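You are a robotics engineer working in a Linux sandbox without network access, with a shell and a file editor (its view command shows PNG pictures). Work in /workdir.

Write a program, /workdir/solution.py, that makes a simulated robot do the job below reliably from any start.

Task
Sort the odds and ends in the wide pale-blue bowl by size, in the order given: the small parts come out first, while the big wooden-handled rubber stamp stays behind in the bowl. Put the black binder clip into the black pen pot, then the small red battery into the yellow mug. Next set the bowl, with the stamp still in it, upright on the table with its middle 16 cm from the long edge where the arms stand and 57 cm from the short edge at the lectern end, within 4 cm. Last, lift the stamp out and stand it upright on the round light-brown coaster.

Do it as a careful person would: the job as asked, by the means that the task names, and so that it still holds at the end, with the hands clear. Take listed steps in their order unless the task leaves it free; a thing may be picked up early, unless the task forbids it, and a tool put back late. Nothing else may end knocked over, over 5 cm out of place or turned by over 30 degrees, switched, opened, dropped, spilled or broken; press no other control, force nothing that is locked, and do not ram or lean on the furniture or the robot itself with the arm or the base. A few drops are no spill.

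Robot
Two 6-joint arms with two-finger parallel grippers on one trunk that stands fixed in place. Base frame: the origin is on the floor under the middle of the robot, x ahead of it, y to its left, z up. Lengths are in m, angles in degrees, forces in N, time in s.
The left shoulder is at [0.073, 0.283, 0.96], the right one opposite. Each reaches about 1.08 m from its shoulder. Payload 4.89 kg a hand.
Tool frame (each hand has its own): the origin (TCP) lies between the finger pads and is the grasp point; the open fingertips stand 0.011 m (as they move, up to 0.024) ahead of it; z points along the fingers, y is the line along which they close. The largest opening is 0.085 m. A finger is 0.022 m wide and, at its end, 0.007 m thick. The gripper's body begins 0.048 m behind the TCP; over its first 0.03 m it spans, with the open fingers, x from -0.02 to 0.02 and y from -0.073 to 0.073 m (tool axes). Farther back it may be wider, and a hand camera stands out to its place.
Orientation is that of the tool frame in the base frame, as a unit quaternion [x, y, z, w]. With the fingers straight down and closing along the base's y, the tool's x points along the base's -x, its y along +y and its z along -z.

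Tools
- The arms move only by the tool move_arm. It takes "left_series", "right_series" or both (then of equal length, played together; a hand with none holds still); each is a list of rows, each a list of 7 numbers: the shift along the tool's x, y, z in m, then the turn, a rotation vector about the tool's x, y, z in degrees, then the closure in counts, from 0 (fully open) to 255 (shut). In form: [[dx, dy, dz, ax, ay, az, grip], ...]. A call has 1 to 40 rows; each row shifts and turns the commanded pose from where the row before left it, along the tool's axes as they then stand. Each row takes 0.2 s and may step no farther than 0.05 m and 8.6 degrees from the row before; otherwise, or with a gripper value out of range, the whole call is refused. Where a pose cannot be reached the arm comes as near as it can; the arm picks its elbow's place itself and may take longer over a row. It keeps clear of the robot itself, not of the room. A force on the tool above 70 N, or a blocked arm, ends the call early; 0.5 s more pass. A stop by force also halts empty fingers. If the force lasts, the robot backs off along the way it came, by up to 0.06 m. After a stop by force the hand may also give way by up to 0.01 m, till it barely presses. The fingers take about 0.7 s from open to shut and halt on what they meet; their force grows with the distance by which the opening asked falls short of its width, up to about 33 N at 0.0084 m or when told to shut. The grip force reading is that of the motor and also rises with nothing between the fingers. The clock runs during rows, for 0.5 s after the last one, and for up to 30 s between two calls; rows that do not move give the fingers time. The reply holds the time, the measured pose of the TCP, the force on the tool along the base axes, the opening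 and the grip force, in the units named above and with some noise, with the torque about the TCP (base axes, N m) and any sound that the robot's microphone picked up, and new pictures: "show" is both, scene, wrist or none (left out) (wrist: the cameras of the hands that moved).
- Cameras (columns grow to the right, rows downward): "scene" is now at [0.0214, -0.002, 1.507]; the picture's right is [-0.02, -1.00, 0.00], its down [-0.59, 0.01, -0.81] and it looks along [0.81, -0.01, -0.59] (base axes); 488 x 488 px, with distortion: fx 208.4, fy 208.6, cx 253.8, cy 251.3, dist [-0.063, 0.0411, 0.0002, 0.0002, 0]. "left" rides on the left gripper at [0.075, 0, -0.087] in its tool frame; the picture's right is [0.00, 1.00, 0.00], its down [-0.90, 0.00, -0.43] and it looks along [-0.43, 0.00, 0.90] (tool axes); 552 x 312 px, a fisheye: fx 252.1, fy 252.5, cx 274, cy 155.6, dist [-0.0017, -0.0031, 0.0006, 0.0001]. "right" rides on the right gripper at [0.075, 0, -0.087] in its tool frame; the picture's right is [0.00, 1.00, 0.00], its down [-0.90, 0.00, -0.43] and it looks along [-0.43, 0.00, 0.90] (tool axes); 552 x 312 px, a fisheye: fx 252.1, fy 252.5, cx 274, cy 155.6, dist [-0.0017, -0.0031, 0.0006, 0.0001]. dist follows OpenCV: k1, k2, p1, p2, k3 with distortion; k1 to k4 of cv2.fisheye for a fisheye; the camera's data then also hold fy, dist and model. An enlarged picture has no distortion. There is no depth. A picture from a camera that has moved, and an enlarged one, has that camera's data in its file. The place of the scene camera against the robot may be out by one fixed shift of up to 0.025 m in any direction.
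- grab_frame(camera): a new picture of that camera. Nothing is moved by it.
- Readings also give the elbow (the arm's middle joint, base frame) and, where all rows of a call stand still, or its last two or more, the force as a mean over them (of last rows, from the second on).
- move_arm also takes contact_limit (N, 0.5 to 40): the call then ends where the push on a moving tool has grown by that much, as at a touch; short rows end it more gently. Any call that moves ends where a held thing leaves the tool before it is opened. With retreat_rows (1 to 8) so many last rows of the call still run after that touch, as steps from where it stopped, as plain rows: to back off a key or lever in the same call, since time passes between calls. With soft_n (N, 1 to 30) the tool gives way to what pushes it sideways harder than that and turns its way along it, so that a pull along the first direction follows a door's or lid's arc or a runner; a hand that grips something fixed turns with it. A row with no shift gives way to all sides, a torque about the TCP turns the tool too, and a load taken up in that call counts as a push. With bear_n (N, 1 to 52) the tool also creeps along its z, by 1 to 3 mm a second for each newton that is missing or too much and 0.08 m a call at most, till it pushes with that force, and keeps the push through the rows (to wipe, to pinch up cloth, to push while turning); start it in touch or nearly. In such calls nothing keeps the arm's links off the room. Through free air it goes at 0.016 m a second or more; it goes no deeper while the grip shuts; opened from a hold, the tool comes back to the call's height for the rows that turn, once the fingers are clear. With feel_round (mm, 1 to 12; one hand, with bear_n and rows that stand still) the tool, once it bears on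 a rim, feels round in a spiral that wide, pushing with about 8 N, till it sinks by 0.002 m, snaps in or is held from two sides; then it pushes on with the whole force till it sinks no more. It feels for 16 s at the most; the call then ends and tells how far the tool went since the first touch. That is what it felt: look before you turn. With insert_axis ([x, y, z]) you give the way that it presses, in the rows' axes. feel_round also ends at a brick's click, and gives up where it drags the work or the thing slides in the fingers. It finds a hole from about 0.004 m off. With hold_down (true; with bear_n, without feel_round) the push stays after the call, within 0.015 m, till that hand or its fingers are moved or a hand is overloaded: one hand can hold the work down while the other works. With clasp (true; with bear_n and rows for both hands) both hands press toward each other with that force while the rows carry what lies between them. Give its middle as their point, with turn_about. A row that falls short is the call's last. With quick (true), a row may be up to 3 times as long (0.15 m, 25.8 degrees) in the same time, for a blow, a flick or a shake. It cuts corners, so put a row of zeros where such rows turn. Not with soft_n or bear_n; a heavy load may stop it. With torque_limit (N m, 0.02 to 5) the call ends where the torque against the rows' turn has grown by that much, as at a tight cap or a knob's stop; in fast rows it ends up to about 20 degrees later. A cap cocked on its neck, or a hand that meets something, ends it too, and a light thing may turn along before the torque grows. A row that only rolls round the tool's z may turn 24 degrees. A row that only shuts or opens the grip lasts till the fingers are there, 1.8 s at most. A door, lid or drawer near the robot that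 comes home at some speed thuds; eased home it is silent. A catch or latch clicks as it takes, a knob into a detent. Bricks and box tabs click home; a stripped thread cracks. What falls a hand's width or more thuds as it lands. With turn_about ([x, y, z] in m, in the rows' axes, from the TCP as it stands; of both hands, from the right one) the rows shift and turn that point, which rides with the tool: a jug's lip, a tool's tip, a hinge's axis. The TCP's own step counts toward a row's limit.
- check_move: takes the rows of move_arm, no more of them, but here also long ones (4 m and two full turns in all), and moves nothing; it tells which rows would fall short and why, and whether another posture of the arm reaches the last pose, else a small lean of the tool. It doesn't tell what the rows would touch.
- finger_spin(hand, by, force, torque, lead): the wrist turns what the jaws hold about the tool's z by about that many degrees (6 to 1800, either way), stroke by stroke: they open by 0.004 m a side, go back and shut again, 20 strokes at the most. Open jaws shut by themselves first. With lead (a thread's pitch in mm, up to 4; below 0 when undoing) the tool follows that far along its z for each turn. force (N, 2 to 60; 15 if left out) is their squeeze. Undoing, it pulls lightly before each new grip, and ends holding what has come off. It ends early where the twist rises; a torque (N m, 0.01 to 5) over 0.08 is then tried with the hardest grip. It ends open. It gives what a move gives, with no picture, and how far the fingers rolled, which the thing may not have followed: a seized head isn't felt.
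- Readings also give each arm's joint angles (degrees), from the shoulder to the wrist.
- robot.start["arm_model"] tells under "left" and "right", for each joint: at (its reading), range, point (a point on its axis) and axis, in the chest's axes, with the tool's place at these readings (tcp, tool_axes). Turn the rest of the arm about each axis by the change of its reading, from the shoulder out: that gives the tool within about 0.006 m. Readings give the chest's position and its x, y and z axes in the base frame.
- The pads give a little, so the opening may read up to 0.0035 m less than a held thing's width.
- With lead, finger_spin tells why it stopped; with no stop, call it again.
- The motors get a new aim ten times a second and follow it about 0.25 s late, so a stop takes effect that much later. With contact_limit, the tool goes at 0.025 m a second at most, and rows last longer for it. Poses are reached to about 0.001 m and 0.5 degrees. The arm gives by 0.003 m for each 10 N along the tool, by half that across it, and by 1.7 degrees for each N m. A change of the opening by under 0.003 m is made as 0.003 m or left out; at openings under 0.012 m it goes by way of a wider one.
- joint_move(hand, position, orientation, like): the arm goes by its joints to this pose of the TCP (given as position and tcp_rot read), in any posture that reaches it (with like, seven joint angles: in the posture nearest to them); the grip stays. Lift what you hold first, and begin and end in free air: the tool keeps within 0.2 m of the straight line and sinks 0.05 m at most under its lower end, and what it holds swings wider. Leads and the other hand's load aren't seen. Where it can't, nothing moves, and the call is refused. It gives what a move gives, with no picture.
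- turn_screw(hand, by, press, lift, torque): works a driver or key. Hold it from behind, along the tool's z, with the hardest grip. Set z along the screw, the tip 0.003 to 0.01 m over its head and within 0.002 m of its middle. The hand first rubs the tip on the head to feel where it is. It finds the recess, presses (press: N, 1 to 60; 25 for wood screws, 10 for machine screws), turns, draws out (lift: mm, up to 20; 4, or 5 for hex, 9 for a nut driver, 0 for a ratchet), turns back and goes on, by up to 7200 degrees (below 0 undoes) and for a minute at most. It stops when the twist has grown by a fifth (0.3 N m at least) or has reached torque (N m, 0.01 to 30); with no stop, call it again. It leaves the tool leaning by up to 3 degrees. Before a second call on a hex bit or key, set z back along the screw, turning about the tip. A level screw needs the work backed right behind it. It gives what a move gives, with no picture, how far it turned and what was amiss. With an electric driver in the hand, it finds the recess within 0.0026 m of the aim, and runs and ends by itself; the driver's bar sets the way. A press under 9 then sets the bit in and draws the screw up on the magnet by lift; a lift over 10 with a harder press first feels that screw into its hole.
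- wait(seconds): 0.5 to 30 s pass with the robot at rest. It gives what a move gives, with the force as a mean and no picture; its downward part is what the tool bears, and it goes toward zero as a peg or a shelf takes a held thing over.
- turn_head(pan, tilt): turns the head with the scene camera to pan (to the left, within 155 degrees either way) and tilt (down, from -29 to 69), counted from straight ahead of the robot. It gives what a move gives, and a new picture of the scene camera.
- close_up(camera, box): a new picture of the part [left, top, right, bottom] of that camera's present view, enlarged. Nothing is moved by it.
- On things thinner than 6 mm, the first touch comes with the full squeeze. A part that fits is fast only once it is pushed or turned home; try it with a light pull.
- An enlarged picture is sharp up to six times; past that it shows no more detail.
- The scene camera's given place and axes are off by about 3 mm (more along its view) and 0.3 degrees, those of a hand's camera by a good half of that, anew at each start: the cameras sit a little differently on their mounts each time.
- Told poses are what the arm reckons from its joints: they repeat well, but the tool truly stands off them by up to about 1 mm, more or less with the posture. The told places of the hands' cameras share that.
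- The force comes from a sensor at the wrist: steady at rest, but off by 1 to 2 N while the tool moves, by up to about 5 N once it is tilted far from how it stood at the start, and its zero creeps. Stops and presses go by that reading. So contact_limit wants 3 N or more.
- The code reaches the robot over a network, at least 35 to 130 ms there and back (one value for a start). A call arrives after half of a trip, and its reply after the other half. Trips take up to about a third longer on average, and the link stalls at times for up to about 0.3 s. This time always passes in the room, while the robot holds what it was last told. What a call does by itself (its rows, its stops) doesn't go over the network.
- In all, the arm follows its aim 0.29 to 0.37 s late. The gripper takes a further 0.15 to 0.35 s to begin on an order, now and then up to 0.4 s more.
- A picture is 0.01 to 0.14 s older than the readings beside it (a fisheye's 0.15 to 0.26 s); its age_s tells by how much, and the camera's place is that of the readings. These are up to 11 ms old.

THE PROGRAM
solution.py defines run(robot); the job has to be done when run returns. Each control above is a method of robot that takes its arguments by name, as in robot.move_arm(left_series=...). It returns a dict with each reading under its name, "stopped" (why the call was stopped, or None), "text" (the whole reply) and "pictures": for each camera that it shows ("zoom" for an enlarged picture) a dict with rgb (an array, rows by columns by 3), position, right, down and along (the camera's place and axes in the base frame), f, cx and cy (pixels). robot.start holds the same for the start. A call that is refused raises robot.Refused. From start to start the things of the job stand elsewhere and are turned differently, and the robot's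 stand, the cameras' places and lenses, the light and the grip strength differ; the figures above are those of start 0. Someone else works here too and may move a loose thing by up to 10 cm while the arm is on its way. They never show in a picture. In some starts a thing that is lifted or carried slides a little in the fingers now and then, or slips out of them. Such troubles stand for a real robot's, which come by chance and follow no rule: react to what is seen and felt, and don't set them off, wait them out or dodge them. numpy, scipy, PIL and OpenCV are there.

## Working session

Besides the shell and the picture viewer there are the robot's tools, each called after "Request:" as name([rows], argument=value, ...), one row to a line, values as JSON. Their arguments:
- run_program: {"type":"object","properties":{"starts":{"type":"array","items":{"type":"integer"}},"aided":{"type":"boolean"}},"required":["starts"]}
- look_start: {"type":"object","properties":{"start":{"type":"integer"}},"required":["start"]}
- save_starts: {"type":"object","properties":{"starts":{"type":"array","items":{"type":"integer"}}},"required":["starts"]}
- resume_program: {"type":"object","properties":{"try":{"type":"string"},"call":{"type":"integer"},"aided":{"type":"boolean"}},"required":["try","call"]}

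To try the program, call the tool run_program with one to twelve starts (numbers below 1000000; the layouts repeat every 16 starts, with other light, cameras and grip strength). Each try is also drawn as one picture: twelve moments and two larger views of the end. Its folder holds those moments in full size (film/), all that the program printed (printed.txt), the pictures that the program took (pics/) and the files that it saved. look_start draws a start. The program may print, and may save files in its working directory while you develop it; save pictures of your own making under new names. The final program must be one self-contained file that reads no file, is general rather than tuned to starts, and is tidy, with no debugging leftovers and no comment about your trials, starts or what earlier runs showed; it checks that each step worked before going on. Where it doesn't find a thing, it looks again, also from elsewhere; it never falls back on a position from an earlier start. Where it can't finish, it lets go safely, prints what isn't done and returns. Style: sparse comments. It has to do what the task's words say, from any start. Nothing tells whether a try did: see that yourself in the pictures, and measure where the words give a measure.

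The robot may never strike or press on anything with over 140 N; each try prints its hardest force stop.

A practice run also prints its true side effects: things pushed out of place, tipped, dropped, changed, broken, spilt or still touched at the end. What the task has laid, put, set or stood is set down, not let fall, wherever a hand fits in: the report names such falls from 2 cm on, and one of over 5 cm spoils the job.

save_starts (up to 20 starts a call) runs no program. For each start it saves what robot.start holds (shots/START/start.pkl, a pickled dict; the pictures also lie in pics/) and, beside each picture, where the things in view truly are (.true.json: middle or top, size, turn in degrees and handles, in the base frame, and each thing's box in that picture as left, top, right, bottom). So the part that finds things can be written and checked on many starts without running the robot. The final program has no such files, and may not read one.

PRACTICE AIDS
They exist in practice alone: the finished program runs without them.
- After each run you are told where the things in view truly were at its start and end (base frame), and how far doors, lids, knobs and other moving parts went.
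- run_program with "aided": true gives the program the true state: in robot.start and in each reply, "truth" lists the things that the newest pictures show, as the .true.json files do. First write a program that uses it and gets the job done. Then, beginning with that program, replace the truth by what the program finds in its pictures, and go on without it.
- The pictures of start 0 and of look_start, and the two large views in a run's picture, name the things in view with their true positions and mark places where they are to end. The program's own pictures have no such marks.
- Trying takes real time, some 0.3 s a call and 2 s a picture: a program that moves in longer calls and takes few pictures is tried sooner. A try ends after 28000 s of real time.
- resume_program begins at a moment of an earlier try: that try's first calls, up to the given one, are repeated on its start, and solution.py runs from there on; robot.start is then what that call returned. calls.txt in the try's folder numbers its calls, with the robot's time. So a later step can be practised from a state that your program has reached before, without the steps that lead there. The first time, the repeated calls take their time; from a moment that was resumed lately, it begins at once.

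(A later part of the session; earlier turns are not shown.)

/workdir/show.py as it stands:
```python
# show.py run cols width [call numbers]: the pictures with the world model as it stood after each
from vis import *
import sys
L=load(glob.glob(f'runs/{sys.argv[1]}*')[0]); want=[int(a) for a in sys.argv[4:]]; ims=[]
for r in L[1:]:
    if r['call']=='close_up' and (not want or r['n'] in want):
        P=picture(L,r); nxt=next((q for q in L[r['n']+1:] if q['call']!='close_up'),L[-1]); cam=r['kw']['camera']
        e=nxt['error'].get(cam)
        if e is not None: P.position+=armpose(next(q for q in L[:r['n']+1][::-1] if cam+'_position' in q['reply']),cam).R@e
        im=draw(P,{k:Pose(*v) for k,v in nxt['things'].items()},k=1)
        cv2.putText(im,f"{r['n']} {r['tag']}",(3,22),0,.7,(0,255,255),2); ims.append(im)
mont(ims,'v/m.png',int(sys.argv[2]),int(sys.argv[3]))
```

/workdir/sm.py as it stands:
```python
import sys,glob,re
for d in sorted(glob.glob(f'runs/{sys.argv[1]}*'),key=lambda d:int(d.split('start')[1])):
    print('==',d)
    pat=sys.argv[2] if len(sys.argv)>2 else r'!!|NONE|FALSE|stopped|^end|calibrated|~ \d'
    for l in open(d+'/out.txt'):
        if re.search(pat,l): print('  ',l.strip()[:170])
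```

Request:
run_program(starts=[17,18,19,21,22,23,24,25,26,28,29,30], aided=true)

```text
start 17: the program ran to its end; ended at 249 s after 109 calls; force stops 0; side effects: none; picture: runs/012_start17/film.png
truly, at the start (base frame, m): binder clip middle [0.85, 0.038, 0.762], turned -1.0 degrees; pen pot middle [0.936, 0.223, 0.799], turned -140.0 degrees; rechargeable cell middle [0.841, -0.016, 0.761], turned 0.0 degrees; mug middle [0.777, -0.301, 0.797], turned -142.0 degrees; rinsing bowl middle [0.85, 0.0, 0.783], turned 0.0 degrees; meeting table top [0.94, -0.243, 0.75], turned 0.0 degrees; rubber stamp middle [0.881, -0.005, 0.792], turned 0.0 degrees; coaster middle [1.032, 0.036, 0.753], turned 173.0 degrees; water glass middle [0.71, 0.43, 0.81], turned 0.0 degrees
truly, at the end (base frame, m): binder clip middle [0.931, 0.235, 0.78], turned 25.0 degrees; pen pot middle [0.936, 0.224, 0.799], turned -140.0 degrees; mug middle [0.777, -0.301, 0.797], turned -142.0 degrees; rinsing bowl middle [0.742, 0.211, 0.783], turned 0.0 degrees; meeting table top [0.94, -0.243, 0.75], turned 0.0 degrees; rubber stamp middle [1.036, 0.034, 0.794], turned 98.0 degrees; coaster middle [1.032, 0.036, 0.753], turned 173.0 degrees; water glass middle [0.71, 0.43, 0.81], turned 0.0 degrees
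truly, parts that move: phone stopwatch key slides from 0 (shut) to 1 (open) mm: -0 at the start, -0 to -0 on the way, -0 at the end; speech length dial turns from 0 (shut) to 180 (open) degrees: 0 at the start, 0 to 0 on the way, 0 at the end; start and stop key slides from 0 (shut) to 2 (open) mm: -0 at the start, -0 to -0 on the way, -0 at the end; timer power switch slides from 0 (shut) to 12 (open) mm: 0 at the start, 0 to 0 on the way, 0 at the end
All done.

start 18: the program ran to its end; ended at 242 s after 105 calls; force stops 0; side effects: none; picture: runs/012_start18/film.png
truly, at the start (base frame, m): binder clip middle [0.8, 0.088, 0.762], turned -1.0 degrees; pen pot middle [0.968, 0.235, 0.799], turned -48.0 degrees; rechargeable cell middle [0.791, 0.034, 0.761], turned 0.0 degrees; mug middle [0.644, -0.323, 0.797], turned -44.0 degrees; rinsing bowl middle [0.8, 0.05, 0.783], turned 0.0 degrees; meeting table top [0.89, -0.192, 0.75], turned 0.0 degrees; rubber stamp middle [0.831, 0.045, 0.792], turned 0.0 degrees; coaster middle [0.97, 0.101, 0.753], turned 71.0 degrees; water glass middle [0.66, 0.48, 0.81], turned 0.0 degrees
truly, at the end (base frame, m): binder clip middle [0.967, 0.228, 0.779], turned 27.0 degrees; pen pot middle [0.966, 0.235, 0.799], turned -48.0 degrees; rechargeable cell middle [0.643, -0.318, 0.764], turned 154.0 degrees; mug middle [0.644, -0.324, 0.797], turned -44.0 degrees; rinsing bowl middle [0.695, 0.256, 0.783], turned -4.0 degrees; meeting table top [0.89, -0.192, 0.75], turned 0.0 degrees; rubber stamp middle [0.97, 0.101, 0.794], turned 119.0 degrees; coaster middle [0.97, 0.101, 0.753], turned 71.0 degrees; water glass middle [0.66, 0.48, 0.81], turned 0.0 degrees; agenda middle [0.66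, 0.632, 0.75], its own corners [[0.562, 0.549, 0.751], [0.771, 0.567, 0.75], [0.758, 0.715, 0.75], [0.549, 0.697, 0.75]], 100% lying open
truly, parts that move: phone stopwatch key slides from 0 (shut) to 1 (open) mm: -0 at the start, -0 to -0 on the way, -0 at the end; speech length dial turns from 0 (shut) to 180 (open) degrees: 0 at the start, 0 to 0 on the way, 0 at the end; start and stop key slides from 0 (shut) to 2 (open) mm: -0 at the start, -0 to -0 on the way, -0 at the end; reset key slides from 0 (shut) to 2 (open) mm: -0 at the start, -0 to -0 on the way, -0 at the end; timer power switch slides from 0 (shut) to 12 (open) mm: 0 at the start, 0 to 0 on the way, 0 at the end
All done.

start 19: the program ran to its end; ended at 238 s after 104 calls; force stops 0; side effects: none; picture: runs/012_start19/film.png
truly, at the start (base frame, m): binder clip middle [0.75, 0.138, 0.762], turned -1.0 degrees; pen pot middle [0.837, 0.418, 0.799], turned 93.0 degrees; rechargeable cell middle [0.741, 0.084, 0.761], turned 0.0 degrees; mug middle [0.669, -0.093, 0.797], turned -98.0 degrees; rinsing bowl middle [0.75, 0.1, 0.783], turned 0.0 degrees; meeting table top [0.84, -0.143, 0.75], turned 0.0 degrees; rubber stamp middle [0.781, 0.095, 0.792], turned 0.0 degrees; coaster middle [0.931, 0.188, 0.753], turned -173.0 degrees; water glass middle [0.61, 0.53, 0.81], turned 0.0 degrees; tall glass middle [0.83, -0.15, 0.825], turned 0.0 degrees
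truly, at the end (base frame, m): binder clip middle [0.831, 0.42, 0.762], turned 51.0 degrees; pen pot middle [0.837, 0.418, 0.799], turned 93.0 degrees; rechargeable cell middle [0.662, -0.075, 0.764], turned -33.0 degrees; mug middle [0.669, -0.093, 0.797], turned -98.0 degrees; rinsing bowl middle [0.642, 0.315, 0.783], turned 0.0 degrees; meeting table top [0.84, -0.143, 0.75], turned 0.0 degrees; rubber stamp middle [0.933, 0.189, 0.794], turned -148.0 degrees; coaster middle [0.931, 0.188, 0.753], turned -173.0 degrees; water glass middle [0.61, 0.53, 0.81], turned 0.0 degrees; bell plunger middle [0.6, -0.75, 0.809], slid to -0.0 (shut 0.0, open 0.006); agenda middle [0.61, 0.682, 0.75], its own corners [[0.512, 0.599, 0.751], [0.721, 0.617, 0.75], [0.708, 0.765, 0.75], [0.499, 0.747, 0.75]], 100% lying open
truly, parts that move: bell plunger slides from 0 (shut) to 6 (open) mm: -0 at the start, -0 to -0 on the way, -0 at the end; phone stopwatch key slides from 0 (shut) to 1 (open) mm: -0 at the start, -0 to -0 on the way, -0 at the end; speech length dial turns from 0 (shut) to 180 (open) degrees: 0 at the start, 0 to 0 on the way, 0 at the end; start and stop key slides from 0 (shut) to 2 (open) mm: -0 at the start, -0 to -0 on the way, -0 at the end; timer power switch slides from 0 (shut) to 12 (open) mm: 0 at the start, 0 to 0 on the way, 0 at the end; reset key slides from 0 (shut) to 2 (open) mm: -0 at the start, -0 to -0 on the way, -0 at the end
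All done.

start 21: the program ran to its end; ended at 226 s after 105 calls; force stops 0; side effects: none; picture: runs/012_start21/film.png
truly, at the start (base frame, m): binder clip middle [0.75, 0.138, 0.762], turned -1.0 degrees; pen pot middle [0.852, 0.378, 0.799], turned -176.0 degrees; rechargeable cell middle [0.741, 0.084, 0.761], turned 0.0 degrees; mug middle [0.535, -0.025, 0.797], turned 114.0 degrees; rinsing bowl middle [0.75, 0.1, 0.783], turned 0.0 degrees; meeting table top [0.84, -0.143, 0.75], turned 0.0 degrees; rubber stamp middle [0.781, 0.095, 0.792], turned 0.0 degrees; coaster middle [0.938, 0.244, 0.753], turned -81.0 degrees; water glass middle [0.61, 0.53, 0.81], turned 0.0 degrees; tall glass middle [0.83, -0.15, 0.825], turned 0.0 degrees
truly, at the end (base frame, m): binder clip middle [0.849, 0.384, 0.762], turned -25.0 degrees; pen pot middle [0.852, 0.378, 0.799], turned -176.0 degrees; rechargeable cell middle [0.54, -0.043, 0.764], turned -34.0 degrees; mug middle [0.535, -0.025, 0.797], turned 114.0 degrees; rinsing bowl middle [0.645, 0.307, 0.783], turned -5.0 degrees; meeting table top [0.84, -0.143, 0.75], turned 0.0 degrees; rubber stamp middle [0.937, 0.243, 0.794], turned 118.0 degrees; coaster middle [0.938, 0.244, 0.753], turned -81.0 degrees; water glass middle [0.61, 0.53, 0.81], turned 0.0 degrees; bell plunger middle [0.6, -0.75, 0.809], slid to -0.0 (shut 0.0, open 0.006); agenda middle [0.61, 0.682, 0.75], its own corners [[0.512, 0.599, 0.751], [0.721, 0.617, 0.75], [0.708, 0.765, 0.75], [0.499, 0.747, 0.75]], 100% lying open
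truly, parts that move: bell plunger slides from 0 (shut) to 6 (open) mm: -0 at the start, -0 to -0 on the way, -0 at the end; phone stopwatch key slides from 0 (shut) to 1 (open) mm: -0 at the start, -0 to -0 on the way, -0 at the end; speech length dial turns from 0 (shut) to 180 (open) degrees: 0 at the start, 0 to 0 on the way, 0 at the end; start and stop key slides from 0 (shut) to 2 (open) mm: -0 at the start, -0 to -0 on the way, -0 at the end; timer power switch slides from 0 (shut) to 12 (open) mm: 0 at the start, 0 to 0 on the way, 0 at the end; reset key slides from 0 (shut) to 2 (open) mm: -0 at the start, -0 to -0 on the way, -0 at the end
All done.

start 22: the program ran to its end; ended at 1101 s after 519 calls; force stops 0; side effects: stamp tipped; picture: runs/012_start22/film.png
truly, at the start (base frame, m): binder clip middle [0.85, 0.088, 0.762], turned -1.0 degrees; pen pot middle [0.92, 0.419, 0.799], turned 22.0 degrees; rechargeable cell middle [0.841, 0.034, 0.761], turned 0.0 degrees; mug middle [0.634, -0.315, 0.797], turned -11.0 degrees; rinsing bowl middle [0.85, 0.05, 0.783], turned 0.0 degrees; meeting table top [0.94, -0.192, 0.75], turned 0.0 degrees; rubber stamp middle [0.881, 0.045, 0.792], turned 0.0 degrees; coaster middle [1.021, 0.105, 0.753], turned -41.0 degrees; water glass middle [0.71, 0.48, 0.81], turned 0.0 degrees; agenda middle [0.71, 0.632, 0.75], its own corners [[0.612, 0.549, 0.751], [0.821, 0.567, 0.75], [0.808, 0.715, 0.75], [0.599, 0.697, 0.75]], 100% lying open; tall glass middle [0.93, -0.2, 0.825], turned 0.0 degrees
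truly, at the end (base frame, m): binder clip middle [0.909, 0.426, 0.779], turned -58.0 degrees; pen pot middle [0.918, 0.419, 0.799], turned 22.0 degrees; rechargeable cell middle [0.614, -0.316, 0.764], turned -35.0 degrees; mug middle [0.634, -0.315, 0.797], turned -11.0 degrees; rinsing bowl middle [0.746, 0.26, 0.783], turned -4.0 degrees; meeting table top [0.94, -0.192, 0.75], turned 0.0 degrees; rubber stamp middle [1.093, 0.204, 0.774], turned -178.0 degrees; coaster middle [1.021, 0.105, 0.753], turned -41.0 degrees; water glass middle [0.71, 0.48, 0.81], turned 0.0 degrees
truly, parts that move: phone stopwatch key slides from 0 (shut) to 1 (open) mm: -0 at the start, -0 to -0 on the way, -0 at the end; speech length dial turns from 0 (shut) to 180 (open) degrees: 0 at the start, 0 to 0 on the way, 0 at the end; start and stop key slides from 0 (shut) to 2 (open) mm: -0 at the start, -0 to -0 on the way, -0 at the end; timer power switch slides from 0 (shut) to 12 (open) mm: 0 at the start, 0 to 0 on the way, 0 at the end; reset key slides from 0 (shut) to 2 (open) mm: -0 at the start, -0 to -0 on the way, -0 at the end; orange microphone switch slides from 0 (shut) to 10 (open) mm: -0 at the start, -0 to -0 on the way, -0 at the end; bell plunger slides from 0 (shut) to 6 (open) mm: -0 at the start, -0 to -0 on the way, -0 at the end; ink pad lid turns from 0 (shut) to 175 (open) degrees: 175 at the start, 175 to 175 on the way, 175 at the end
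Stopped: the stamp could not be moved.
Not done: the stamp does not stand on the coaster.

start 23: the program ran to its end; ended at 367 s after 179 calls; force stops 0; side effects: stamp tipped; picture: runs/012_start23/film.png
truly, at the start (base frame, m): binder clip middle [0.8, 0.138, 0.762], turned -1.0 degrees; pen pot middle [0.82, 0.5, 0.799], turned -177.0 degrees; rechargeable cell middle [0.791, 0.084, 0.761], turned 0.0 degrees; mug middle [0.646, -0.073, 0.797], turned 50.0 degrees; rinsing bowl middle [0.8, 0.1, 0.783], turned 0.0 degrees; meeting table top [0.89, -0.143, 0.75], turned 0.0 degrees; rubber stamp middle [0.831, 0.095, 0.792], turned 0.0 degrees; coaster middle [0.991, 0.202, 0.753], turned -88.0 degrees; water glass middle [0.66, 0.53, 0.81], turned 0.0 degrees; agenda middle [0.66, 0.682, 0.75], its own corners [[0.562, 0.599, 0.751], [0.771, 0.617, 0.75], [0.758, 0.765, 0.75], [0.549, 0.747, 0.75]], 100% lying open; sugar sachet middle [0.815, 0.625, 0.752], turned -35.0 degrees; tall glass middle [0.88, -0.15, 0.825], turned 0.0 degrees
truly, at the end (base frame, m): binder clip middle [0.814, 0.503, 0.762], turned 36.0 degrees; pen pot middle [0.82, 0.5, 0.799], turned -177.0 degrees; rechargeable cell middle [0.633, -0.094, 0.764], turned -12.0 degrees; mug middle [0.646, -0.073, 0.797], turned 50.0 degrees; rinsing bowl middle [0.688, 0.319, 0.783], turned 5.0 degrees; meeting table top [0.89, -0.143, 0.75], turned 0.0 degrees; rubber stamp middle [0.845, 0.398, 0.765], turned -27.0 degrees; coaster middle [0.991, 0.202, 0.753], turned -88.0 degrees; water glass middle [0.66, 0.53, 0.81], turned 0.0 degrees
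truly, parts that move: bell plunger slides from 0 (shut) to 6 (open) mm: -0 at the start, -0 to -0 on the way, -0 at the end; phone stopwatch key slides from 0 (shut) to 1 (open) mm: -0 at the start, -0 to -0 on the way, -0 at the end; speech length dial turns from 0 (shut) to 180 (open) degrees: 0 at the start, 0 to 0 on the way, 0 at the end; timer power switch slides from 0 (shut) to 12 (open) mm: 0 at the start, 0 to 0 on the way, 0 at the end; reset key slides from 0 (shut) to 2 (open) mm: -0 at the start, -0 to -0 on the way, -0 at the end
Stopped: the stamp could not be moved.
Not done: the stamp does not stand on the coaster.

start 24: the program ran to its end; ended at 237 s after 109 calls; force stops 0; side effects: none; picture: runs/012_start24/film.png
truly, at the start (base frame, m): binder clip middle [0.85, 0.138, 0.762], turned -1.0 degrees; pen pot middle [0.933, 0.262, 0.799], turned 176.0 degrees; rechargeable cell middle [0.841, 0.084, 0.761], turned 0.0 degrees; mug middle [0.749, -0.347, 0.797], turned -110.0 degrees; rinsing bowl middle [0.85, 0.1, 0.783], turned 0.0 degrees; meeting table top [0.94, -0.143, 0.75], turned 0.0 degrees; rubber stamp middle [0.881, 0.095, 0.792], turned 0.0 degrees; coaster middle [1.04, 0.105, 0.753], turned 0.0 degrees; water glass middle [0.71, 0.53, 0.81], turned 0.0 degrees; tall glass middle [0.93, -0.15, 0.825], turned 0.0 degrees
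truly, at the end (base frame, m): binder clip middle [0.929, 0.267, 0.762], turned 16.0 degrees; pen pot middle [0.933, 0.262, 0.799], turned 176.0 degrees; mug middle [0.749, -0.347, 0.797], turned -109.0 degrees; rinsing bowl middle [0.734, 0.317, 0.783], turned 6.0 degrees; meeting table top [0.94, -0.143, 0.75], turned 0.0 degrees; rubber stamp middle [1.038, 0.106, 0.794], turned -71.0 degrees; coaster middle [1.04, 0.105, 0.753], turned 0.0 degrees; water glass middle [0.71, 0.53, 0.81], turned 0.0 degrees
truly, parts that move: phone stopwatch key slides from 0 (shut) to 1 (open) mm: -0 at the start, -0 to -0 on the way, -0 at the end; speech length dial turns from 0 (shut) to 180 (open) degrees: 0 at the start, 0 to 0 on the way, 0 at the end; start and stop key slides from 0 (shut) to 2 (open) mm: -0 at the start, -0 to -0 on the way, -0 at the end; reset key slides from 0 (shut) to 2 (open) mm: -0 at the start, -0 to -0 on the way, -0 at the end; bell plunger slides from 0 (shut) to 6 (open) mm: -0 at the start, -0 to -0 on the way, -0 at the end; timer power switch slides from 0 (shut) to 12 (open) mm: 0 at the start, 0 to 0 on the way, 0 at the end
All done.

start 25: the program ran to its end; ended at 261 s after 116 calls; force stops 0; side effects: none; picture: runs/012_start25/film.png
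truly, at the start (base frame, m): binder clip middle [0.85, 0.038, 0.762], turned -1.0 degrees; pen pot middle [0.952, 0.395, 0.799], turned -69.0 degrees; rechargeable cell middle [0.841, -0.016, 0.761], turned 0.0 degrees; mug middle [0.745, -0.168, 0.797], turned 115.0 degrees; rinsing bowl middle [0.85, 0.0, 0.783], turned 0.0 degrees; meeting table top [0.94, -0.243, 0.75], turned 0.0 degrees; rubber stamp middle [0.881, -0.005, 0.792], turned 0.0 degrees; coaster middle [0.94, 0.157, 0.753], turned 8.0 degrees
truly, at the end (base frame, m): binder clip middle [0.943, 0.403, 0.778], turned 35.0 degrees; pen pot middle [0.951, 0.395, 0.799], turned -69.0 degrees; mug middle [0.745, -0.168, 0.797], turned 115.0 degrees; rinsing bowl middle [0.743, 0.211, 0.783], turned -3.0 degrees; meeting table top [0.94, -0.243, 0.75], turned 0.0 degrees; rubber stamp middle [0.94, 0.158, 0.794], turned -152.0 degrees; coaster middle [0.94, 0.157, 0.753], turned 8.0 degrees; water glass middle [0.71, 0.43, 0.81], turned 0.0 degrees
truly, parts that move: phone stopwatch key slides from 0 (shut) to 1 (open) mm: -0 at the start, -0 to -0 on the way, -0 at the end; speech length dial turns from 0 (shut) to 180 (open) degrees: 0 at the start, 0 to 0 on the way, 0 at the end; start and stop key slides from 0 (shut) to 2 (open) mm: -0 at the start, -0 to -0 on the way, -0 at the end; timer power switch slides from 0 (shut) to 12 (open) mm: 0 at the start, 0 to 0 on the way, 0 at the end
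All done.

start 26: the program ran to its end; ended at 236 s after 103 calls; force stops 0; side effects: none; picture: runs/012_start26/film.png
truly, at the start (base frame, m): binder clip middle [0.8, 0.088, 0.762], turned -1.0 degrees; pen pot middle [0.871, 0.413, 0.799], turned -19.0 degrees; rechargeable cell middle [0.791, 0.034, 0.761], turned 0.0 degrees; mug middle [0.654, -0.33, 0.797], turned 77.0 degrees; rinsing bowl middle [0.8, 0.05, 0.783], turned 0.0 degrees; meeting table top [0.89, -0.192, 0.75], turned 0.0 degrees; rubber stamp middle [0.831, 0.045, 0.792], turned 0.0 degrees; coaster middle [0.966, 0.086, 0.753], turned 0.0 degrees; water glass middle [0.66, 0.48, 0.81], turned 0.0 degrees; agenda middle [0.66, 0.632, 0.75], its own corners [[0.562, 0.549, 0.751], [0.771, 0.567, 0.75], [0.758, 0.715, 0.75], [0.549, 0.697, 0.75]], 100% lying open; sugar sachet middle [0.815, 0.575, 0.752], turned -35.0 degrees
truly, at the end (base frame, m): binder clip middle [0.871, 0.419, 0.762], turned -2.0 degrees; pen pot middle [0.871, 0.413, 0.799], turned -19.0 degrees; rechargeable cell middle [0.646, -0.342, 0.764], turned -19.0 degrees; mug middle [0.654, -0.33, 0.797], turned 77.0 degrees; rinsing bowl middle [0.694, 0.263, 0.783], turned -4.0 degrees; meeting table top [0.89, -0.192, 0.75], turned 0.0 degrees; rubber stamp middle [0.967, 0.088, 0.794], turned 137.0 degrees; coaster middle [0.966, 0.086, 0.753], turned 0.0 degrees; water glass middle [0.66, 0.48, 0.81], turned 0.0 degrees; agenda middle [0.66, 0.632, 0.75], its own corners [[0.562, 0.549, 0.751], [0.771, 0.567, 0.75], [0.758, 0.715, 0.75], [0.549, 0.697, 0.75]], 100% lying open
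truly, parts that move: phone stopwatch key slides from 0 (shut) to 1 (open) mm: -0 at the start, -0 to -0 on the way, -0 at the end; speech length dial turns from 0 (shut) to 180 (open) degrees: 0 at the start, 0 to 0 on the way, 0 at the end; timer power switch slides from 0 (shut) to 12 (open) mm: 0 at the start, 0 to 0 on the way, 0 at the end; reset key slides from 0 (shut) to 2 (open) mm: -0 at the start, -0 to -0 on the way, -0 at the end
All done.

start 28: the program ran to its end; ended at 254 s after 108 calls; force stops 0; side effects: none; picture: runs/012_start28/film.png
truly, at the start (base frame, m): binder clip middle [0.8, 0.088, 0.762], turned -1.0 degrees; pen pot middle [0.846, 0.479, 0.799], turned 35.0 degrees; rechargeable cell middle [0.791, 0.034, 0.761], turned 0.0 degrees; mug middle [0.743, -0.118, 0.797], turned 120.0 degrees; rinsing bowl middle [0.8, 0.05, 0.783], turned 0.0 degrees; meeting table top [0.89, -0.192, 0.75], turned 0.0 degrees; rubber stamp middle [0.831, 0.045, 0.792], turned 0.0 degrees; coaster middle [0.982, 0.14, 0.753], turned -126.0 degrees; water glass middle [0.66, 0.48, 0.81], turned 0.0 degrees; agenda middle [0.66, 0.632, 0.75], its own corners [[0.562, 0.549, 0.751], [0.771, 0.567, 0.75], [0.758, 0.715, 0.75], [0.549, 0.697, 0.75]], 100% lying open; sugar sachet middle [0.815, 0.575, 0.752], turned -35.0 degrees
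truly, at the end (base frame, m): binder clip middle [0.838, 0.487, 0.779], turned 50.0 degrees; pen pot middle [0.846, 0.479, 0.799], turned 35.0 degrees; rechargeable cell middle [0.753, -0.137, 0.764], turned 28.0 degrees; mug middle [0.743, -0.118, 0.797], turned 120.0 degrees; rinsing bowl middle [0.69, 0.266, 0.783], turned -1.0 degrees; meeting table top [0.89, -0.192, 0.75], turned 0.0 degrees; rubber stamp middle [0.984, 0.141, 0.794], turned 137.0 degrees; coaster middle [0.981, 0.141, 0.753], turned -126.0 degrees; water glass middle [0.66, 0.48, 0.81], turned 0.0 degrees; agenda middle [0.66, 0.632, 0.75], its own corners [[0.562, 0.549, 0.751], [0.771, 0.567, 0.75], [0.758, 0.715, 0.75], [0.549, 0.697, 0.75]], 100% lying open
truly, parts that move: phone stopwatch key slides from 0 (shut) to 1 (open) mm: -0 at the start, -0 to -0 on the way, -0 at the end; speech length dial turns from 0 (shut) to 180 (open) degrees: 0 at the start, 0 to 0 on the way, 0 at the end; start and stop key slides from 0 (shut) to 2 (open) mm: -0 at the start, -0 to -0 on the way, -0 at the end; timer power switch slides from 0 (shut) to 12 (open) mm: 0 at the start, 0 to 0 on the way, 0 at the end; reset key slides from 0 (shut) to 2 (open) mm: -0 at the start, -0 to -0 on the way, -0 at the end
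All done.

start 29: the program ran to its end; ended at 285 s after 124 calls; force stops 0; side effects: none; picture: runs/012_start29/film.png
truly, at the start (base frame, m): binder clip middle [0.8, 0.088, 0.762], turned -1.0 degrees; pen pot middle [0.891, 0.395, 0.799], turned -112.0 degrees; rechargeable cell middle [0.791, 0.034, 0.761], turned 0.0 degrees; mug middle [0.732, -0.161, 0.797], turned 18.0 degrees; rinsing bowl middle [0.8, 0.05, 0.783], turned 0.0 degrees; meeting table top [0.89, -0.192, 0.75], turned 0.0 degrees; rubber stamp middle [0.831, 0.045, 0.792], turned 0.0 degrees; coaster middle [0.987, 0.168, 0.753], turned -97.0 degrees; water glass middle [0.66, 0.48, 0.81], turned 0.0 degrees; tall glass middle [0.88, -0.2, 0.825], turned 0.0 degrees
truly, at the end (base frame, m): binder clip middle [0.889, 0.402, 0.762], turned 10.0 degrees; pen pot middle [0.89, 0.395, 0.799], turned -112.0 degrees; mug middle [0.732, -0.161, 0.797], turned 18.0 degrees; rinsing bowl middle [0.688, 0.265, 0.783], turned 3.0 degrees; meeting table top [0.89, -0.192, 0.75], turned 0.0 degrees; rubber stamp middle [0.987, 0.169, 0.794], turned 130.0 degrees; coaster middle [0.987, 0.168, 0.753], turned -97.0 degrees; water glass middle [0.66, 0.48, 0.81], turned 0.0 degrees; agenda middle [0.66, 0.632, 0.75], its own corners [[0.562, 0.549, 0.751], [0.771, 0.567, 0.75], [0.758, 0.715, 0.75], [0.549, 0.697, 0.75]], 100% lying open
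truly, parts that move: phone stopwatch key slides from 0 (shut) to 1 (open) mm: -0 at the start, -0 to -0 on the way, -0 at the end; speech length dial turns from 0 (shut) to 180 (open) degrees: 0 at the start, 0 to 0 on the way, 0 at the end
All done.

start 30: the program ran to its end; ended at 244 s after 107 calls; force stops 0; side effects: none; picture: runs/012_start30/film.png
truly, at the start (base frame, m): binder clip middle [0.85, 0.038, 0.762], turned -1.0 degrees; pen pot middle [0.822, 0.39, 0.799], turned 33.0 degrees; rechargeable cell middle [0.841, -0.016, 0.761], turned 0.0 degrees; mug middle [0.756, -0.377, 0.797], turned 97.0 degrees; rinsing bowl middle [0.85, 0.0, 0.783], turned 0.0 degrees; meeting table top [0.94, -0.243, 0.75], turned 0.0 degrees; rubber stamp middle [0.881, -0.005, 0.792], turned 0.0 degrees; coaster middle [0.982, 0.171, 0.753], turned -40.0 degrees; water glass middle [0.71, 0.43, 0.81], turned 0.0 degrees
truly, at the end (base frame, m): binder clip middle [0.841, 0.376, 0.779], turned 51.0 degrees; pen pot middle [0.822, 0.39, 0.799], turned 33.0 degrees; rechargeable cell middle [0.754, -0.401, 0.764], turned -33.0 degrees; mug middle [0.756, -0.377, 0.797], turned 97.0 degrees; rinsing bowl middle [0.738, 0.215, 0.783], turned 2.0 degrees; meeting table top [0.94, -0.243, 0.75], turned 0.0 degrees; rubber stamp middle [0.98, 0.172, 0.794], turned 149.0 degrees; coaster middle [0.982, 0.171, 0.753], turned -40.0 degrees; water glass middle [0.71, 0.43, 0.81], turned 0.0 degrees
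truly, parts that move: phone stopwatch key slides from 0 (shut) to 1 (open) mm: -0 at the start, -0 to -0 on the way, -0 at the end; speech length dial turns from 0 (shut) to 180 (open) degrees: 0 at the start, 0 to 0 on the way, 0 at the end; timer power switch slides from 0 (shut) to 12 (open) mm: 0 at the start, 0 to 0 on the way, 0 at the end
All done.
```

```bash
cd /workdir && python sm.py 012 '!!|NONE|FALSE|^end|left the|~ \d' | cut -c1-140 | awk '{k=$0; if (k!=p) print; p=k}' | head -90; awk '/look_ahead stamp/{f=1} f' runs/012_start23/out.txt | cut -c1-150 | head -60
```

```text
== runs/012_start17
   end t 248.6 calls 109 cpu 16
== runs/012_start18
   end t 242.1 calls 105 cpu 17
== runs/012_start19
   end t 237.7 calls 104 cpu 17
== runs/012_start21
   end t 226.0 calls 105 cpu 18
== runs/012_start22
   ~ stopped 26 stopped in row 5 (left hand): the held thing left the tool; the commanded pose is now the measured one
   !! insert  Lost
   !! deliver clip pot Lost
   ~ stopped 46 stopped in row 6 (right hand): the held thing left the tool; the commanded pose is now the measured one
   !! take battery Lost
   ~ stopped 102 stopped in row 14 (left hand): the held thing left the tool; the commanded pose is now the measured one
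   !! deliver stamp coaster Lost
   -> choose stamp coaster NONE cpu 0.0
   -> choose stamp bowl NONE cpu 0.0
   -> unmoved left FALSE cpu 0.1
   !! take stamp Setback
   ~ 295 left hand out of reach, approached as far as the arm can: row 1 (row 1: the arm would meet the other arm; short by 0.003 m and 0.0 
   ~ 296 left hand out of reach, approached as far as the arm can: row 1 (row 1: the arm would meet the other arm; short by 0.003 m and 0.0 
   -> unmoved left FALSE cpu 0.1
   !! take stamp Setback
   -> unmoved left FALSE cpu 0.1
   !! take stamp Setback
   -> choose stamp coaster NONE cpu 0.0
   -> choose stamp bowl NONE cpu 0.0
   -> unmoved left FALSE cpu 0.1
   !! take stamp Setback
   -> unmoved left FALSE cpu 0.1
   !! take stamp Setback
   end t 1100.9 calls 519 cpu 148
== runs/012_start23
   ~ stopped 32 stopped in row 9 (left hand): the held thing left the tool; the commanded pose is now the measured one
   ~ 32 heard: thud
   !! deliver clip pot Lost
   ~ stopped 68 stopped in row 6 (left hand): the held thing left the tool; the commanded pose is now the measured one
   !! take battery Lost
   ~ stopped 127 stopped in row 12 (left hand): the held thing left the tool; the commanded pose is now the measured one
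   !! deliver stamp coaster Lost
   -> choose stamp coaster NONE cpu 0.0
   -> choose stamp bowl NONE cpu 0.0
   -> choose stamp coaster NONE cpu 0.0
   -> choose stamp bowl NONE cpu 0.0
   -> choose stamp coaster NONE cpu 0.0
   -> choose stamp bowl NONE cpu 0.0
   -> choose stamp coaster NONE cpu 0.0
   -> choose stamp bowl NONE cpu 0.0
   -> choose stamp coaster NONE cpu 0.0
   -> choose stamp bowl NONE cpu 0.0
   -> choose stamp coaster NONE cpu 0.0
   -> choose stamp bowl NONE cpu 0.0
   -> choose stamp coaster NONE cpu 0.0
   -> choose stamp bowl NONE cpu 0.0
   end t 366.7 calls 179 cpu 40
== runs/012_start24
   end t 236.8 calls 109 cpu 17
== runs/012_start25
   end t 260.9 calls 116 cpu 20
== runs/012_start26
   end t 236.1 calls 103 cpu 17
== runs/012_start28
   end t 254.2 calls 108 cpu 17
== runs/012_start29
   ~ stopped 46 stopped in row 9 (right hand): the held thing left the tool; the commanded pose is now the measured one
   ~ 46 heard: thud
   !! take battery Lost
   end t 284.8 calls 124 cpu 21
== runs/012_start30
   end t 244.2 calls 107 cpu 17
249.9 #113 look_ahead stamp
249.9 #113 find_round left coaster
       115 coaster ok  0.79 1.00 [0.992, 0.202, 0.75]  err [0.6, -0.3]
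256.2 #115 look_into_bowl left
256.2 #115 find_round left bowl
       118 bowl ok  0.58 1.00 [0.689, 0.319, 0.75]  err [0.9, 0.7]
       120 bowl ok  0.63 1.00 [0.688, 0.32, 0.75]  err [-0.1, 1.8]
       120 stamp ok  0.36 0.97 [0.713, 0.32, 0.754] tilt 0 err [0.1, 1.4, 0.5]
263.7 #120 choose stamp coaster
    -> choose stamp coaster left score 7.0 at [0.713, 0.32, 0.816] z [-0.42, 0.02, -0.91] w 0.030 cpu 1.2
263.7 #120 take stamp
272.5 #122 unmoved left
       123 stamp ok  0.43 0.98 [0.712, 0.32, 0.754] tilt 0 err [-0.8, 0.9, 0.5]
    shut 0.0296
   ~ truth stamp [0.713, 0.321, 0.793] -> [0.712, 0.321, 0.866] 6.0 1 call 126
281.5 #126 deliver stamp coaster
   ~ truth stamp [0.712, 0.321, 0.866] -> [0.843, 0.4, 0.767] -33.0 93 call 127
   ~ stopped 127 stopped in row 12 (left hand): the held thing left the tool; the commanded pose is now the measured one
   !! deliver stamp coaster Lost 
284.7 #127 fell stamp
284.7 #127 back_off 
   ~ truth stamp [0.843, 0.4, 0.767] -> [0.845, 0.398, 0.765] -27.0 90 call 128
       131 stamp ok  0.49 0.96 [0.826, 0.363, 0.765] tilt 90 err [-1.3, -1.3, 0.0]
290.1 #131 look_at left stamp
       135 stamp ok  0.33 0.99 [0.829, 0.365, 0.765] tilt 90 err [1.0, 1.5, 0.0]
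295.8 #135 choose stamp coaster
    -> choose stamp coaster NONE cpu 0.0
295.8 #135 choose stamp bowl
    -> choose stamp bowl NONE cpu 0.0
295.8 #135 back_off 
       137 stamp ok  0.56 0.96 [0.827, 0.363, 0.765] tilt 90 err [-0.5, -1.2, 0.0]
299.6 #137 look_at left stamp
       141 stamp ok  0.34 0.98 [0.828, 0.365, 0.765] tilt 90 err [0.8, 1.6, 0.0]
305.0 #141 choose stamp coaster
    -> choose stamp coaster NONE cpu 0.0
305.0 #141 choose stamp bowl
    -> choose stamp bowl NONE cpu 0.0
305.0 #141 back_off 
       143 stamp ok  0.57 0.95 [0.827, 0.362, 0.765] tilt 90 err [-0.5, -1.4, 0.0]
308.9 #143 look_at left stamp
       147 stamp ok  0.34 0.99 [0.829, 0.365, 0.765] tilt 90 err [0.8, 1.6, 0.0]
314.3 #147 choose stamp coaster
    -> choose stamp coaster NONE cpu 0.0
314.3 #147 choose stamp bowl
    -> choose stamp bowl NONE cpu 0.0
314.3 #147 back_off 
       149 stamp ok  0.55 0.96 [0.827, 0.362, 0.765] tilt 90 err [-0.7, -1.3, 0.0]
318.2 #149 look_at left stamp
       153 stamp ok  0.32 0.99 [0.829, 0.365, 0.765] tilt 90 err [0.8, 1.7, 0.0]
323.6 #153 choose stamp coaster
    -> choose stamp coaster NONE cpu 0.0
323.6 #153 choose stamp bowl
    -> choose stamp bowl NONE cpu 0.0
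323.6 #153 back_off 
       155 stamp ok  0.57 0.96 [0.827, 0.363, 0.765] tilt 90 err [-0.6, -1.2, 0.0]
327.4 #155 look_at left stamp
       159 stamp ok  0.33 0.98 [0.828, 0.365, 0.765] tilt 90 err [0.6, 1.7, 0.0]
332.8 #159 choose stamp coaster
    -> choose stamp coaster NONE cpu 0.0
332.8 #159 choose stamp bowl
```

```bash
cd /workdir && awk '/look_ahead stamp/{f=1} f' runs/012_start22/out.txt | cut -c1-150 | grep -v " NO " | head -100
```

```text
204.6 #89 look_ahead stamp
204.6 #89 find_round left coaster
       91 coaster ok  0.85 1.00 [1.021, 0.106, 0.75]  err [-0.0, 0.8]
210.1 #91 look_into_bowl left
210.1 #91 find_round left bowl
       93 bowl ok  0.57 1.00 [0.746, 0.26, 0.75]  err [0.1, 0.2]
       95 bowl ok  0.59 1.00 [0.745, 0.261, 0.75]  err [-0.8, 1.2]
       95 stamp ok  0.36 0.96 [0.777, 0.255, 0.754] tilt 0 err [-0.4, 0.9, 0.5]
216.7 #95 choose stamp coaster
    -> choose stamp coaster left score 6.7 at [0.777, 0.255, 0.816] z [0.4, -0.41, -0.82] w 0.030 cpu 0.8
216.7 #95 take stamp
226.4 #97 unmoved left
       98 stamp ok  0.36 0.78 [0.776, 0.254, 0.754] tilt 0 err [-1.2, -0.2, 0.5]
    shut 0.0296
   ~ truth stamp [0.777, 0.254, 0.793] -> [0.776, 0.255, 0.873] -2.0 0 call 101
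235.5 #101 deliver stamp coaster
   ~ truth stamp [0.776, 0.255, 0.873] -> [1.093, 0.204, 0.774] -178.0 105 call 102
   ~ stopped 102 stopped in row 14 (left hand): the held thing left the tool; the commanded pose is now the measured one
   !! deliver stamp coaster Lost 
239.0 #102 fell stamp
239.0 #102 back_off 
242.1 #104 find_round left coaster
       106 coaster ok  0.90 1.00 [1.021, 0.106, 0.75]  err [-0.3, 1.2]
247.3 #106 look_at left stamp
       112 stamp ok  0.22 0.99 [1.014, 0.141, 0.756] tilt 0 err [-78.6, -62.8, 20.5]
258.6 #112 look_at left stamp
       116 stamp ok  0.17 1.00 [0.97, 0.118, 0.771] tilt 90 err [-86.1, -95.6, -3.0]
265.2 #116 look_at left stamp
276.1 #120 find_round left coaster
       122 coaster ok  0.88 1.00 [1.021, 0.106, 0.75]  err [-0.4, 1.2]
282.2 #122 look_at left stamp
288.6 #126 look_into_bowl left
288.6 #126 find_round left bowl
       128 bowl ok  0.61 1.00 [0.745, 0.261, 0.75]  err [-0.6, 0.7]
       130 bowl ok  0.59 1.00 [0.746, 0.259, 0.75]  err [-0.3, -0.6]
       132 stamp ok  0.21 0.99 [1.031, 0.141, 0.756] tilt 0 err [-62.3, -63.2, 20.5]
299.8 #132 look_at left stamp
       136 stamp ok  0.17 1.00 [0.978, 0.139, 0.771] tilt 90 err [-82.5, -85.3, -3.0]
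307.5 #136 look_at left stamp
       142 stamp ok  0.19 0.99 [1.002, 0.136, 0.756] tilt 0 err [-90.9, -68.4, 20.5]
327.1 #142 look_at left stamp
       155 stamp ok  0.20 0.94 [1.047, 0.167, 0.765] tilt 90 err [-76.9, -60.9, -9.0]
364.1 #155 look_at left stamp
       159 stamp ok  0.18 0.84 [1.058, 0.184, 0.765] tilt 90 err [1.7, -7.6, -9.0]
369.9 #159 look_at left stamp
       172 stamp ok  0.25 0.96 [0.571, 0.064, 0.75] tilt 0 err [-521.7, -139.5, 14.5]
408.6 #172 look_at left stamp
       176 stamp ok  0.21 0.98 [0.591, 0.016, 0.765] tilt 90 err [-540.1, -189.8, -9.0]
414.4 #176 look_at left stamp
       180 stamp ok  0.23 0.98 [0.582, 0.179, 0.765] tilt 90 err [-549.0, -24.1, -9.0]
421.5 #180 look_at left stamp
       187 stamp ok  0.26 0.96 [0.572, -0.194, 0.75] tilt 0 err [-520.6, -397.8, 14.5]
439.0 #187 look_at right stamp
       191 stamp ok  0.18 1.00 [0.584, 0.083, 0.765] tilt 90 err [-547.4, -118.3, -9.0]
445.0 #191 look_at right stamp
       195 stamp ok  0.19 0.98 [0.592, -0.129, 0.765] tilt 90 err [-539.7, -332.7, -9.0]
452.9 #195 look_at right stamp
       199 stamp ok  0.27 1.00 [0.572, -0.113, 0.783] tilt 107 err [-557.3, -316.0, -1.8]
460.0 #199 choose stamp coaster
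    -> choose stamp coaster NONE cpu 0.0
460.0 #199 choose stamp bowl
    -> choose stamp bowl NONE cpu 0.0
460.0 #199 back_off 
       201 stamp ok  0.22 0.99 [0.586, -0.284, 0.765] tilt 90 err [-544.2, -495.8, -9.0]
463.9 #201 look_at right stamp
       205 stamp ok  0.29 0.91 [0.599, -0.091, 0.765] tilt 90 err [-532.3, -295.5, -9.0]
469.8 #205 look_at right stamp
       209 stamp ok  0.29 0.99 [0.568, -0.099, 0.75] tilt 0 err [-525.3, -303.4, 14.5]
477.5 #209 choose stamp coaster
    -> choose stamp coaster left score 6.7 at [0.568, -0.1, 0.812] z [0.0, -0.57, -0.82] w 0.030 cpu 1.0
477.5 #209 take stamp
491.9 #213 unmoved left
    -> unmoved left FALSE cpu 0.1
   !! take stamp Setback 
491.9 #214 back_off 
       218 stamp ok  0.33 0.93 [0.598, -0.109, 0.765] tilt 90 err [-533.2, -312.8, -9.0]
502.6 #218 look_at right stamp
       222 stamp ok  0.30 0.99 [0.582, 0.057, 0.765] tilt 90 err [-548.8, -143.6, -9.0]
507.9 #222 look_at right stamp
       226 stamp ok  0.34 0.91 [0.598, -0.173, 0.765] tilt 90 err [-533.0, -377.0, -9.0]
514.9 #226 look_at right stamp
522.0 #230 find_round left coaster
       233 coaster ok  0.85 1.00 [1.021, 0.106, 0.75]  err [-0.2, 1.3]
532.8 #233 look_at left stamp
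539.2 #237 look_into_bowl left
539.2 #237 find_round left bowl
       239 bowl ok  0.60 1.00 [0.746, 0.261, 0.75]  err [-0.4, 0.5]
       241 bowl ok  0.58 1.00 [0.745, 0.26, 0.75]  err [-0.6, -0.0]
       245 stamp ok  0.27 0.94 [0.584, -0.194, 0.765] tilt 90 err [-547.8, -398.8, -9.0]
556.9 #245 look_at right stamp
       249 stamp ok  0.18 1.00 [0.586, 0.059, 0.765] tilt 90 err [-545.9, -145.3, -9.0]
562.9 #249 look_at right stamp
       253 stamp ok  0.17 0.99 [0.592, -0.132, 0.765] tilt 90 err [-539.3, -336.2, -9.0]
570.8 #253 look_at right stamp
       259 stamp ok  0.23 0.97 [0.586, -0.351, 0.765] tilt 90 err [-515.8, -592.3, -9.0]
582.0 #259 look_at right stamp
       263 stamp ok  0.20 0.98 [0.589, -0.294, 0.772] tilt 90 err [-514.5, -460.8, -2.0]
587.8 #263 look_at right stamp
       271 stamp ok  0.23 0.97 [0.571, 0.065, 0.75] tilt 0 err [-521.7, -139.5, 14.5]
606.4 #271 look_at left stamp
```

```bash
cd /workdir && python show.py 012_start22 4 400 106 108 110 112 114 155 157 159 && cp v/m.png v/a.png && python show.py 012_start23 4 400 131 133 135 34 36 38 40 42; awk '/deliver clip/{f=1} /look_ahead bowl/{f=0} f' runs/012_start23/out.txt | cut -c1-150 | head -70
```

```text
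 73.3 #31 deliver clip pot
   ~ truth clip [0.8, 0.152, 0.86] -> [0.797, 0.397, 0.758] 5.0 0 call 32
   ~ stopped 32 stopped in row 9 (left hand): the held thing left the tool; the commanded pose is now the measured one
   ~ 32 heard: thud
   !! deliver clip pot Lost 
 75.7 #32 fell clip
 75.7 #32 back_off 
 79.0 #34 look_into left clip pot
 79.0 #34 find_round left pot
       36 pot ok  0.75 1.00 [0.82, 0.501, 0.75]  err [-0.2, 1.5]
       36 clip NO  0.10 1.00 [0.816, 0.472, 0.767] tilt 101 err [18.9, 72.4, 23.3]
       38 clip ok  0.62 1.00 [0.799, 0.385, 0.758] tilt 0 err [0.1, 1.9, 0.5]
 84.1 #38 look_at left clip
       42 clip ok  0.53 0.96 [0.798, 0.385, 0.758] tilt 0 err [0.1, 2.4, 0.5]
 89.8 #42 choose clip pot
    -> choose clip pot left score 6.6 at [0.798, 0.387, 0.776] z [0.0, 0.0, -1.0] w 0.032 cpu 0.7
 89.8 #42 take clip
 98.8 #44 unmoved left
       45 clip ok  0.52 0.99 [0.798, 0.384, 0.758] tilt 0 err [-0.2, 1.7, 0.5]
    shut 0.032
   ~ truth clip [0.797, 0.397, 0.758] -> [0.797, 0.397, 0.861] 4.0 0 call 48
108.8 #48 deliver clip pot
   ~ truth clip [0.797, 0.397, 0.861] -> [0.818, 0.505, 0.884] 50.0 16 call 49
111.8 #49 unmoved left
111.8 #50 insert 
   ~ truth clip [0.818, 0.505, 0.884] -> [0.817, 0.503, 0.818] 50.0 16 call 51
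   ~ truth clip [0.817, 0.503, 0.818] -> [0.814, 0.503, 0.762] 36.0 0 call 52
116.7 #52 back_off 
120.5 #54 look_into left clip pot
120.5 #54 find_round left pot
       56 pot ok  0.75 1.00 [0.821, 0.5, 0.75]  err [1.0, 0.1]
       56 clip ok  0.69 1.00 [0.823, 0.492, 0.762] tilt 0 err [0.6, 0.8, 0.5]
122.4 #56 look_ahead battery
122.4 #56 find_round left mug
       58 mug ok  0.46 0.98 [0.635, -0.087, 0.75]  err [0.6, -0.1]
127.8 #58 look_into_bowl left
127.8 #58 find_round left bowl
       60 bowl ok  0.56 1.00 [0.8, 0.1, 0.75]  err [0.0, 0.1]
       62 bowl ok  0.58 1.00 [0.8, 0.101, 0.75]  err [0.1, 1.5]
       62 battery ok  0.62 0.75 [0.791, 0.084, 0.761] tilt 0 err [0.4, 0.5, 0.2]
       62 stamp ok  0.37 0.98 [0.831, 0.096, 0.754] tilt 0 err [-0.1, 0.9, 0.5]
133.6 #62 choose battery mug
    -> choose battery mug left score 4.5 at [0.793, 0.061, 0.782] z [-0.07, 0.07, -1.0] w 0.014 cpu 1.1
133.6 #62 take battery
144.5 #64 unmoved left
       65 battery ok  0.57 0.72 [0.791, 0.086, 0.761] tilt 0 err [0.0, 1.5, 0.2]
    shut 0.0144
   ~ truth battery [0.792, 0.085, 0.761] -> [0.785, 0.066, 0.761] 7.0 90 call 68
   ~ stopped 68 stopped in row 6 (left hand): the held thing left the tool; the commanded pose is now the measured one
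   !! take battery Lost 
154.0 #68 fell battery
154.0 #68 back_off 
158.5 #71 look_into_bowl left
158.5 #71 find_round left bowl
       73 bowl ok  0.60 1.00 [0.8, 0.101, 0.75]  err [0.1, 1.2]
       75 bowl ok  0.49 1.00 [0.8, 0.1, 0.75]  err [-0.2, -0.2]
       75 battery ok  0.62 0.87 [0.785, 0.067, 0.761] tilt 0 err [0.1, 0.6, 0.2]
       75 stamp ok  0.39 0.95 [0.831, 0.096, 0.754] tilt 0 err [0.2, 0.5, 0.5]
163.2 #75 choose battery mug
    -> choose battery mug left score 3.7 at [0.791, 0.058, 0.784] z [-0.21, 0.04, -0.98] w 0.014 cpu 1.1
163.2 #75 take battery
169.8 #77 unmoved left
       78 battery ok  0.53 0.91 [0.784, 0.067, 0.761] tilt 0 err [-0.6, 0.8, 0.2]
    shut 0.014
   ~ truth battery [0.786, 0.066, 0.761] -> [0.807, 0.06, 0.858] 16.0 93 call 81
179.9 #81 deliver battery mug
   ~ truth battery [0.807, 0.06, 0.858] -> [0.635, -0.085, 0.879] 24.0 97 call 82
182.9 #82 unmoved left
182.9 #83 insert 
   ~ truth battery [0.635, -0.085, 0.879] -> [0.635, -0.086, 0.803] 25.0 97 call 84
```

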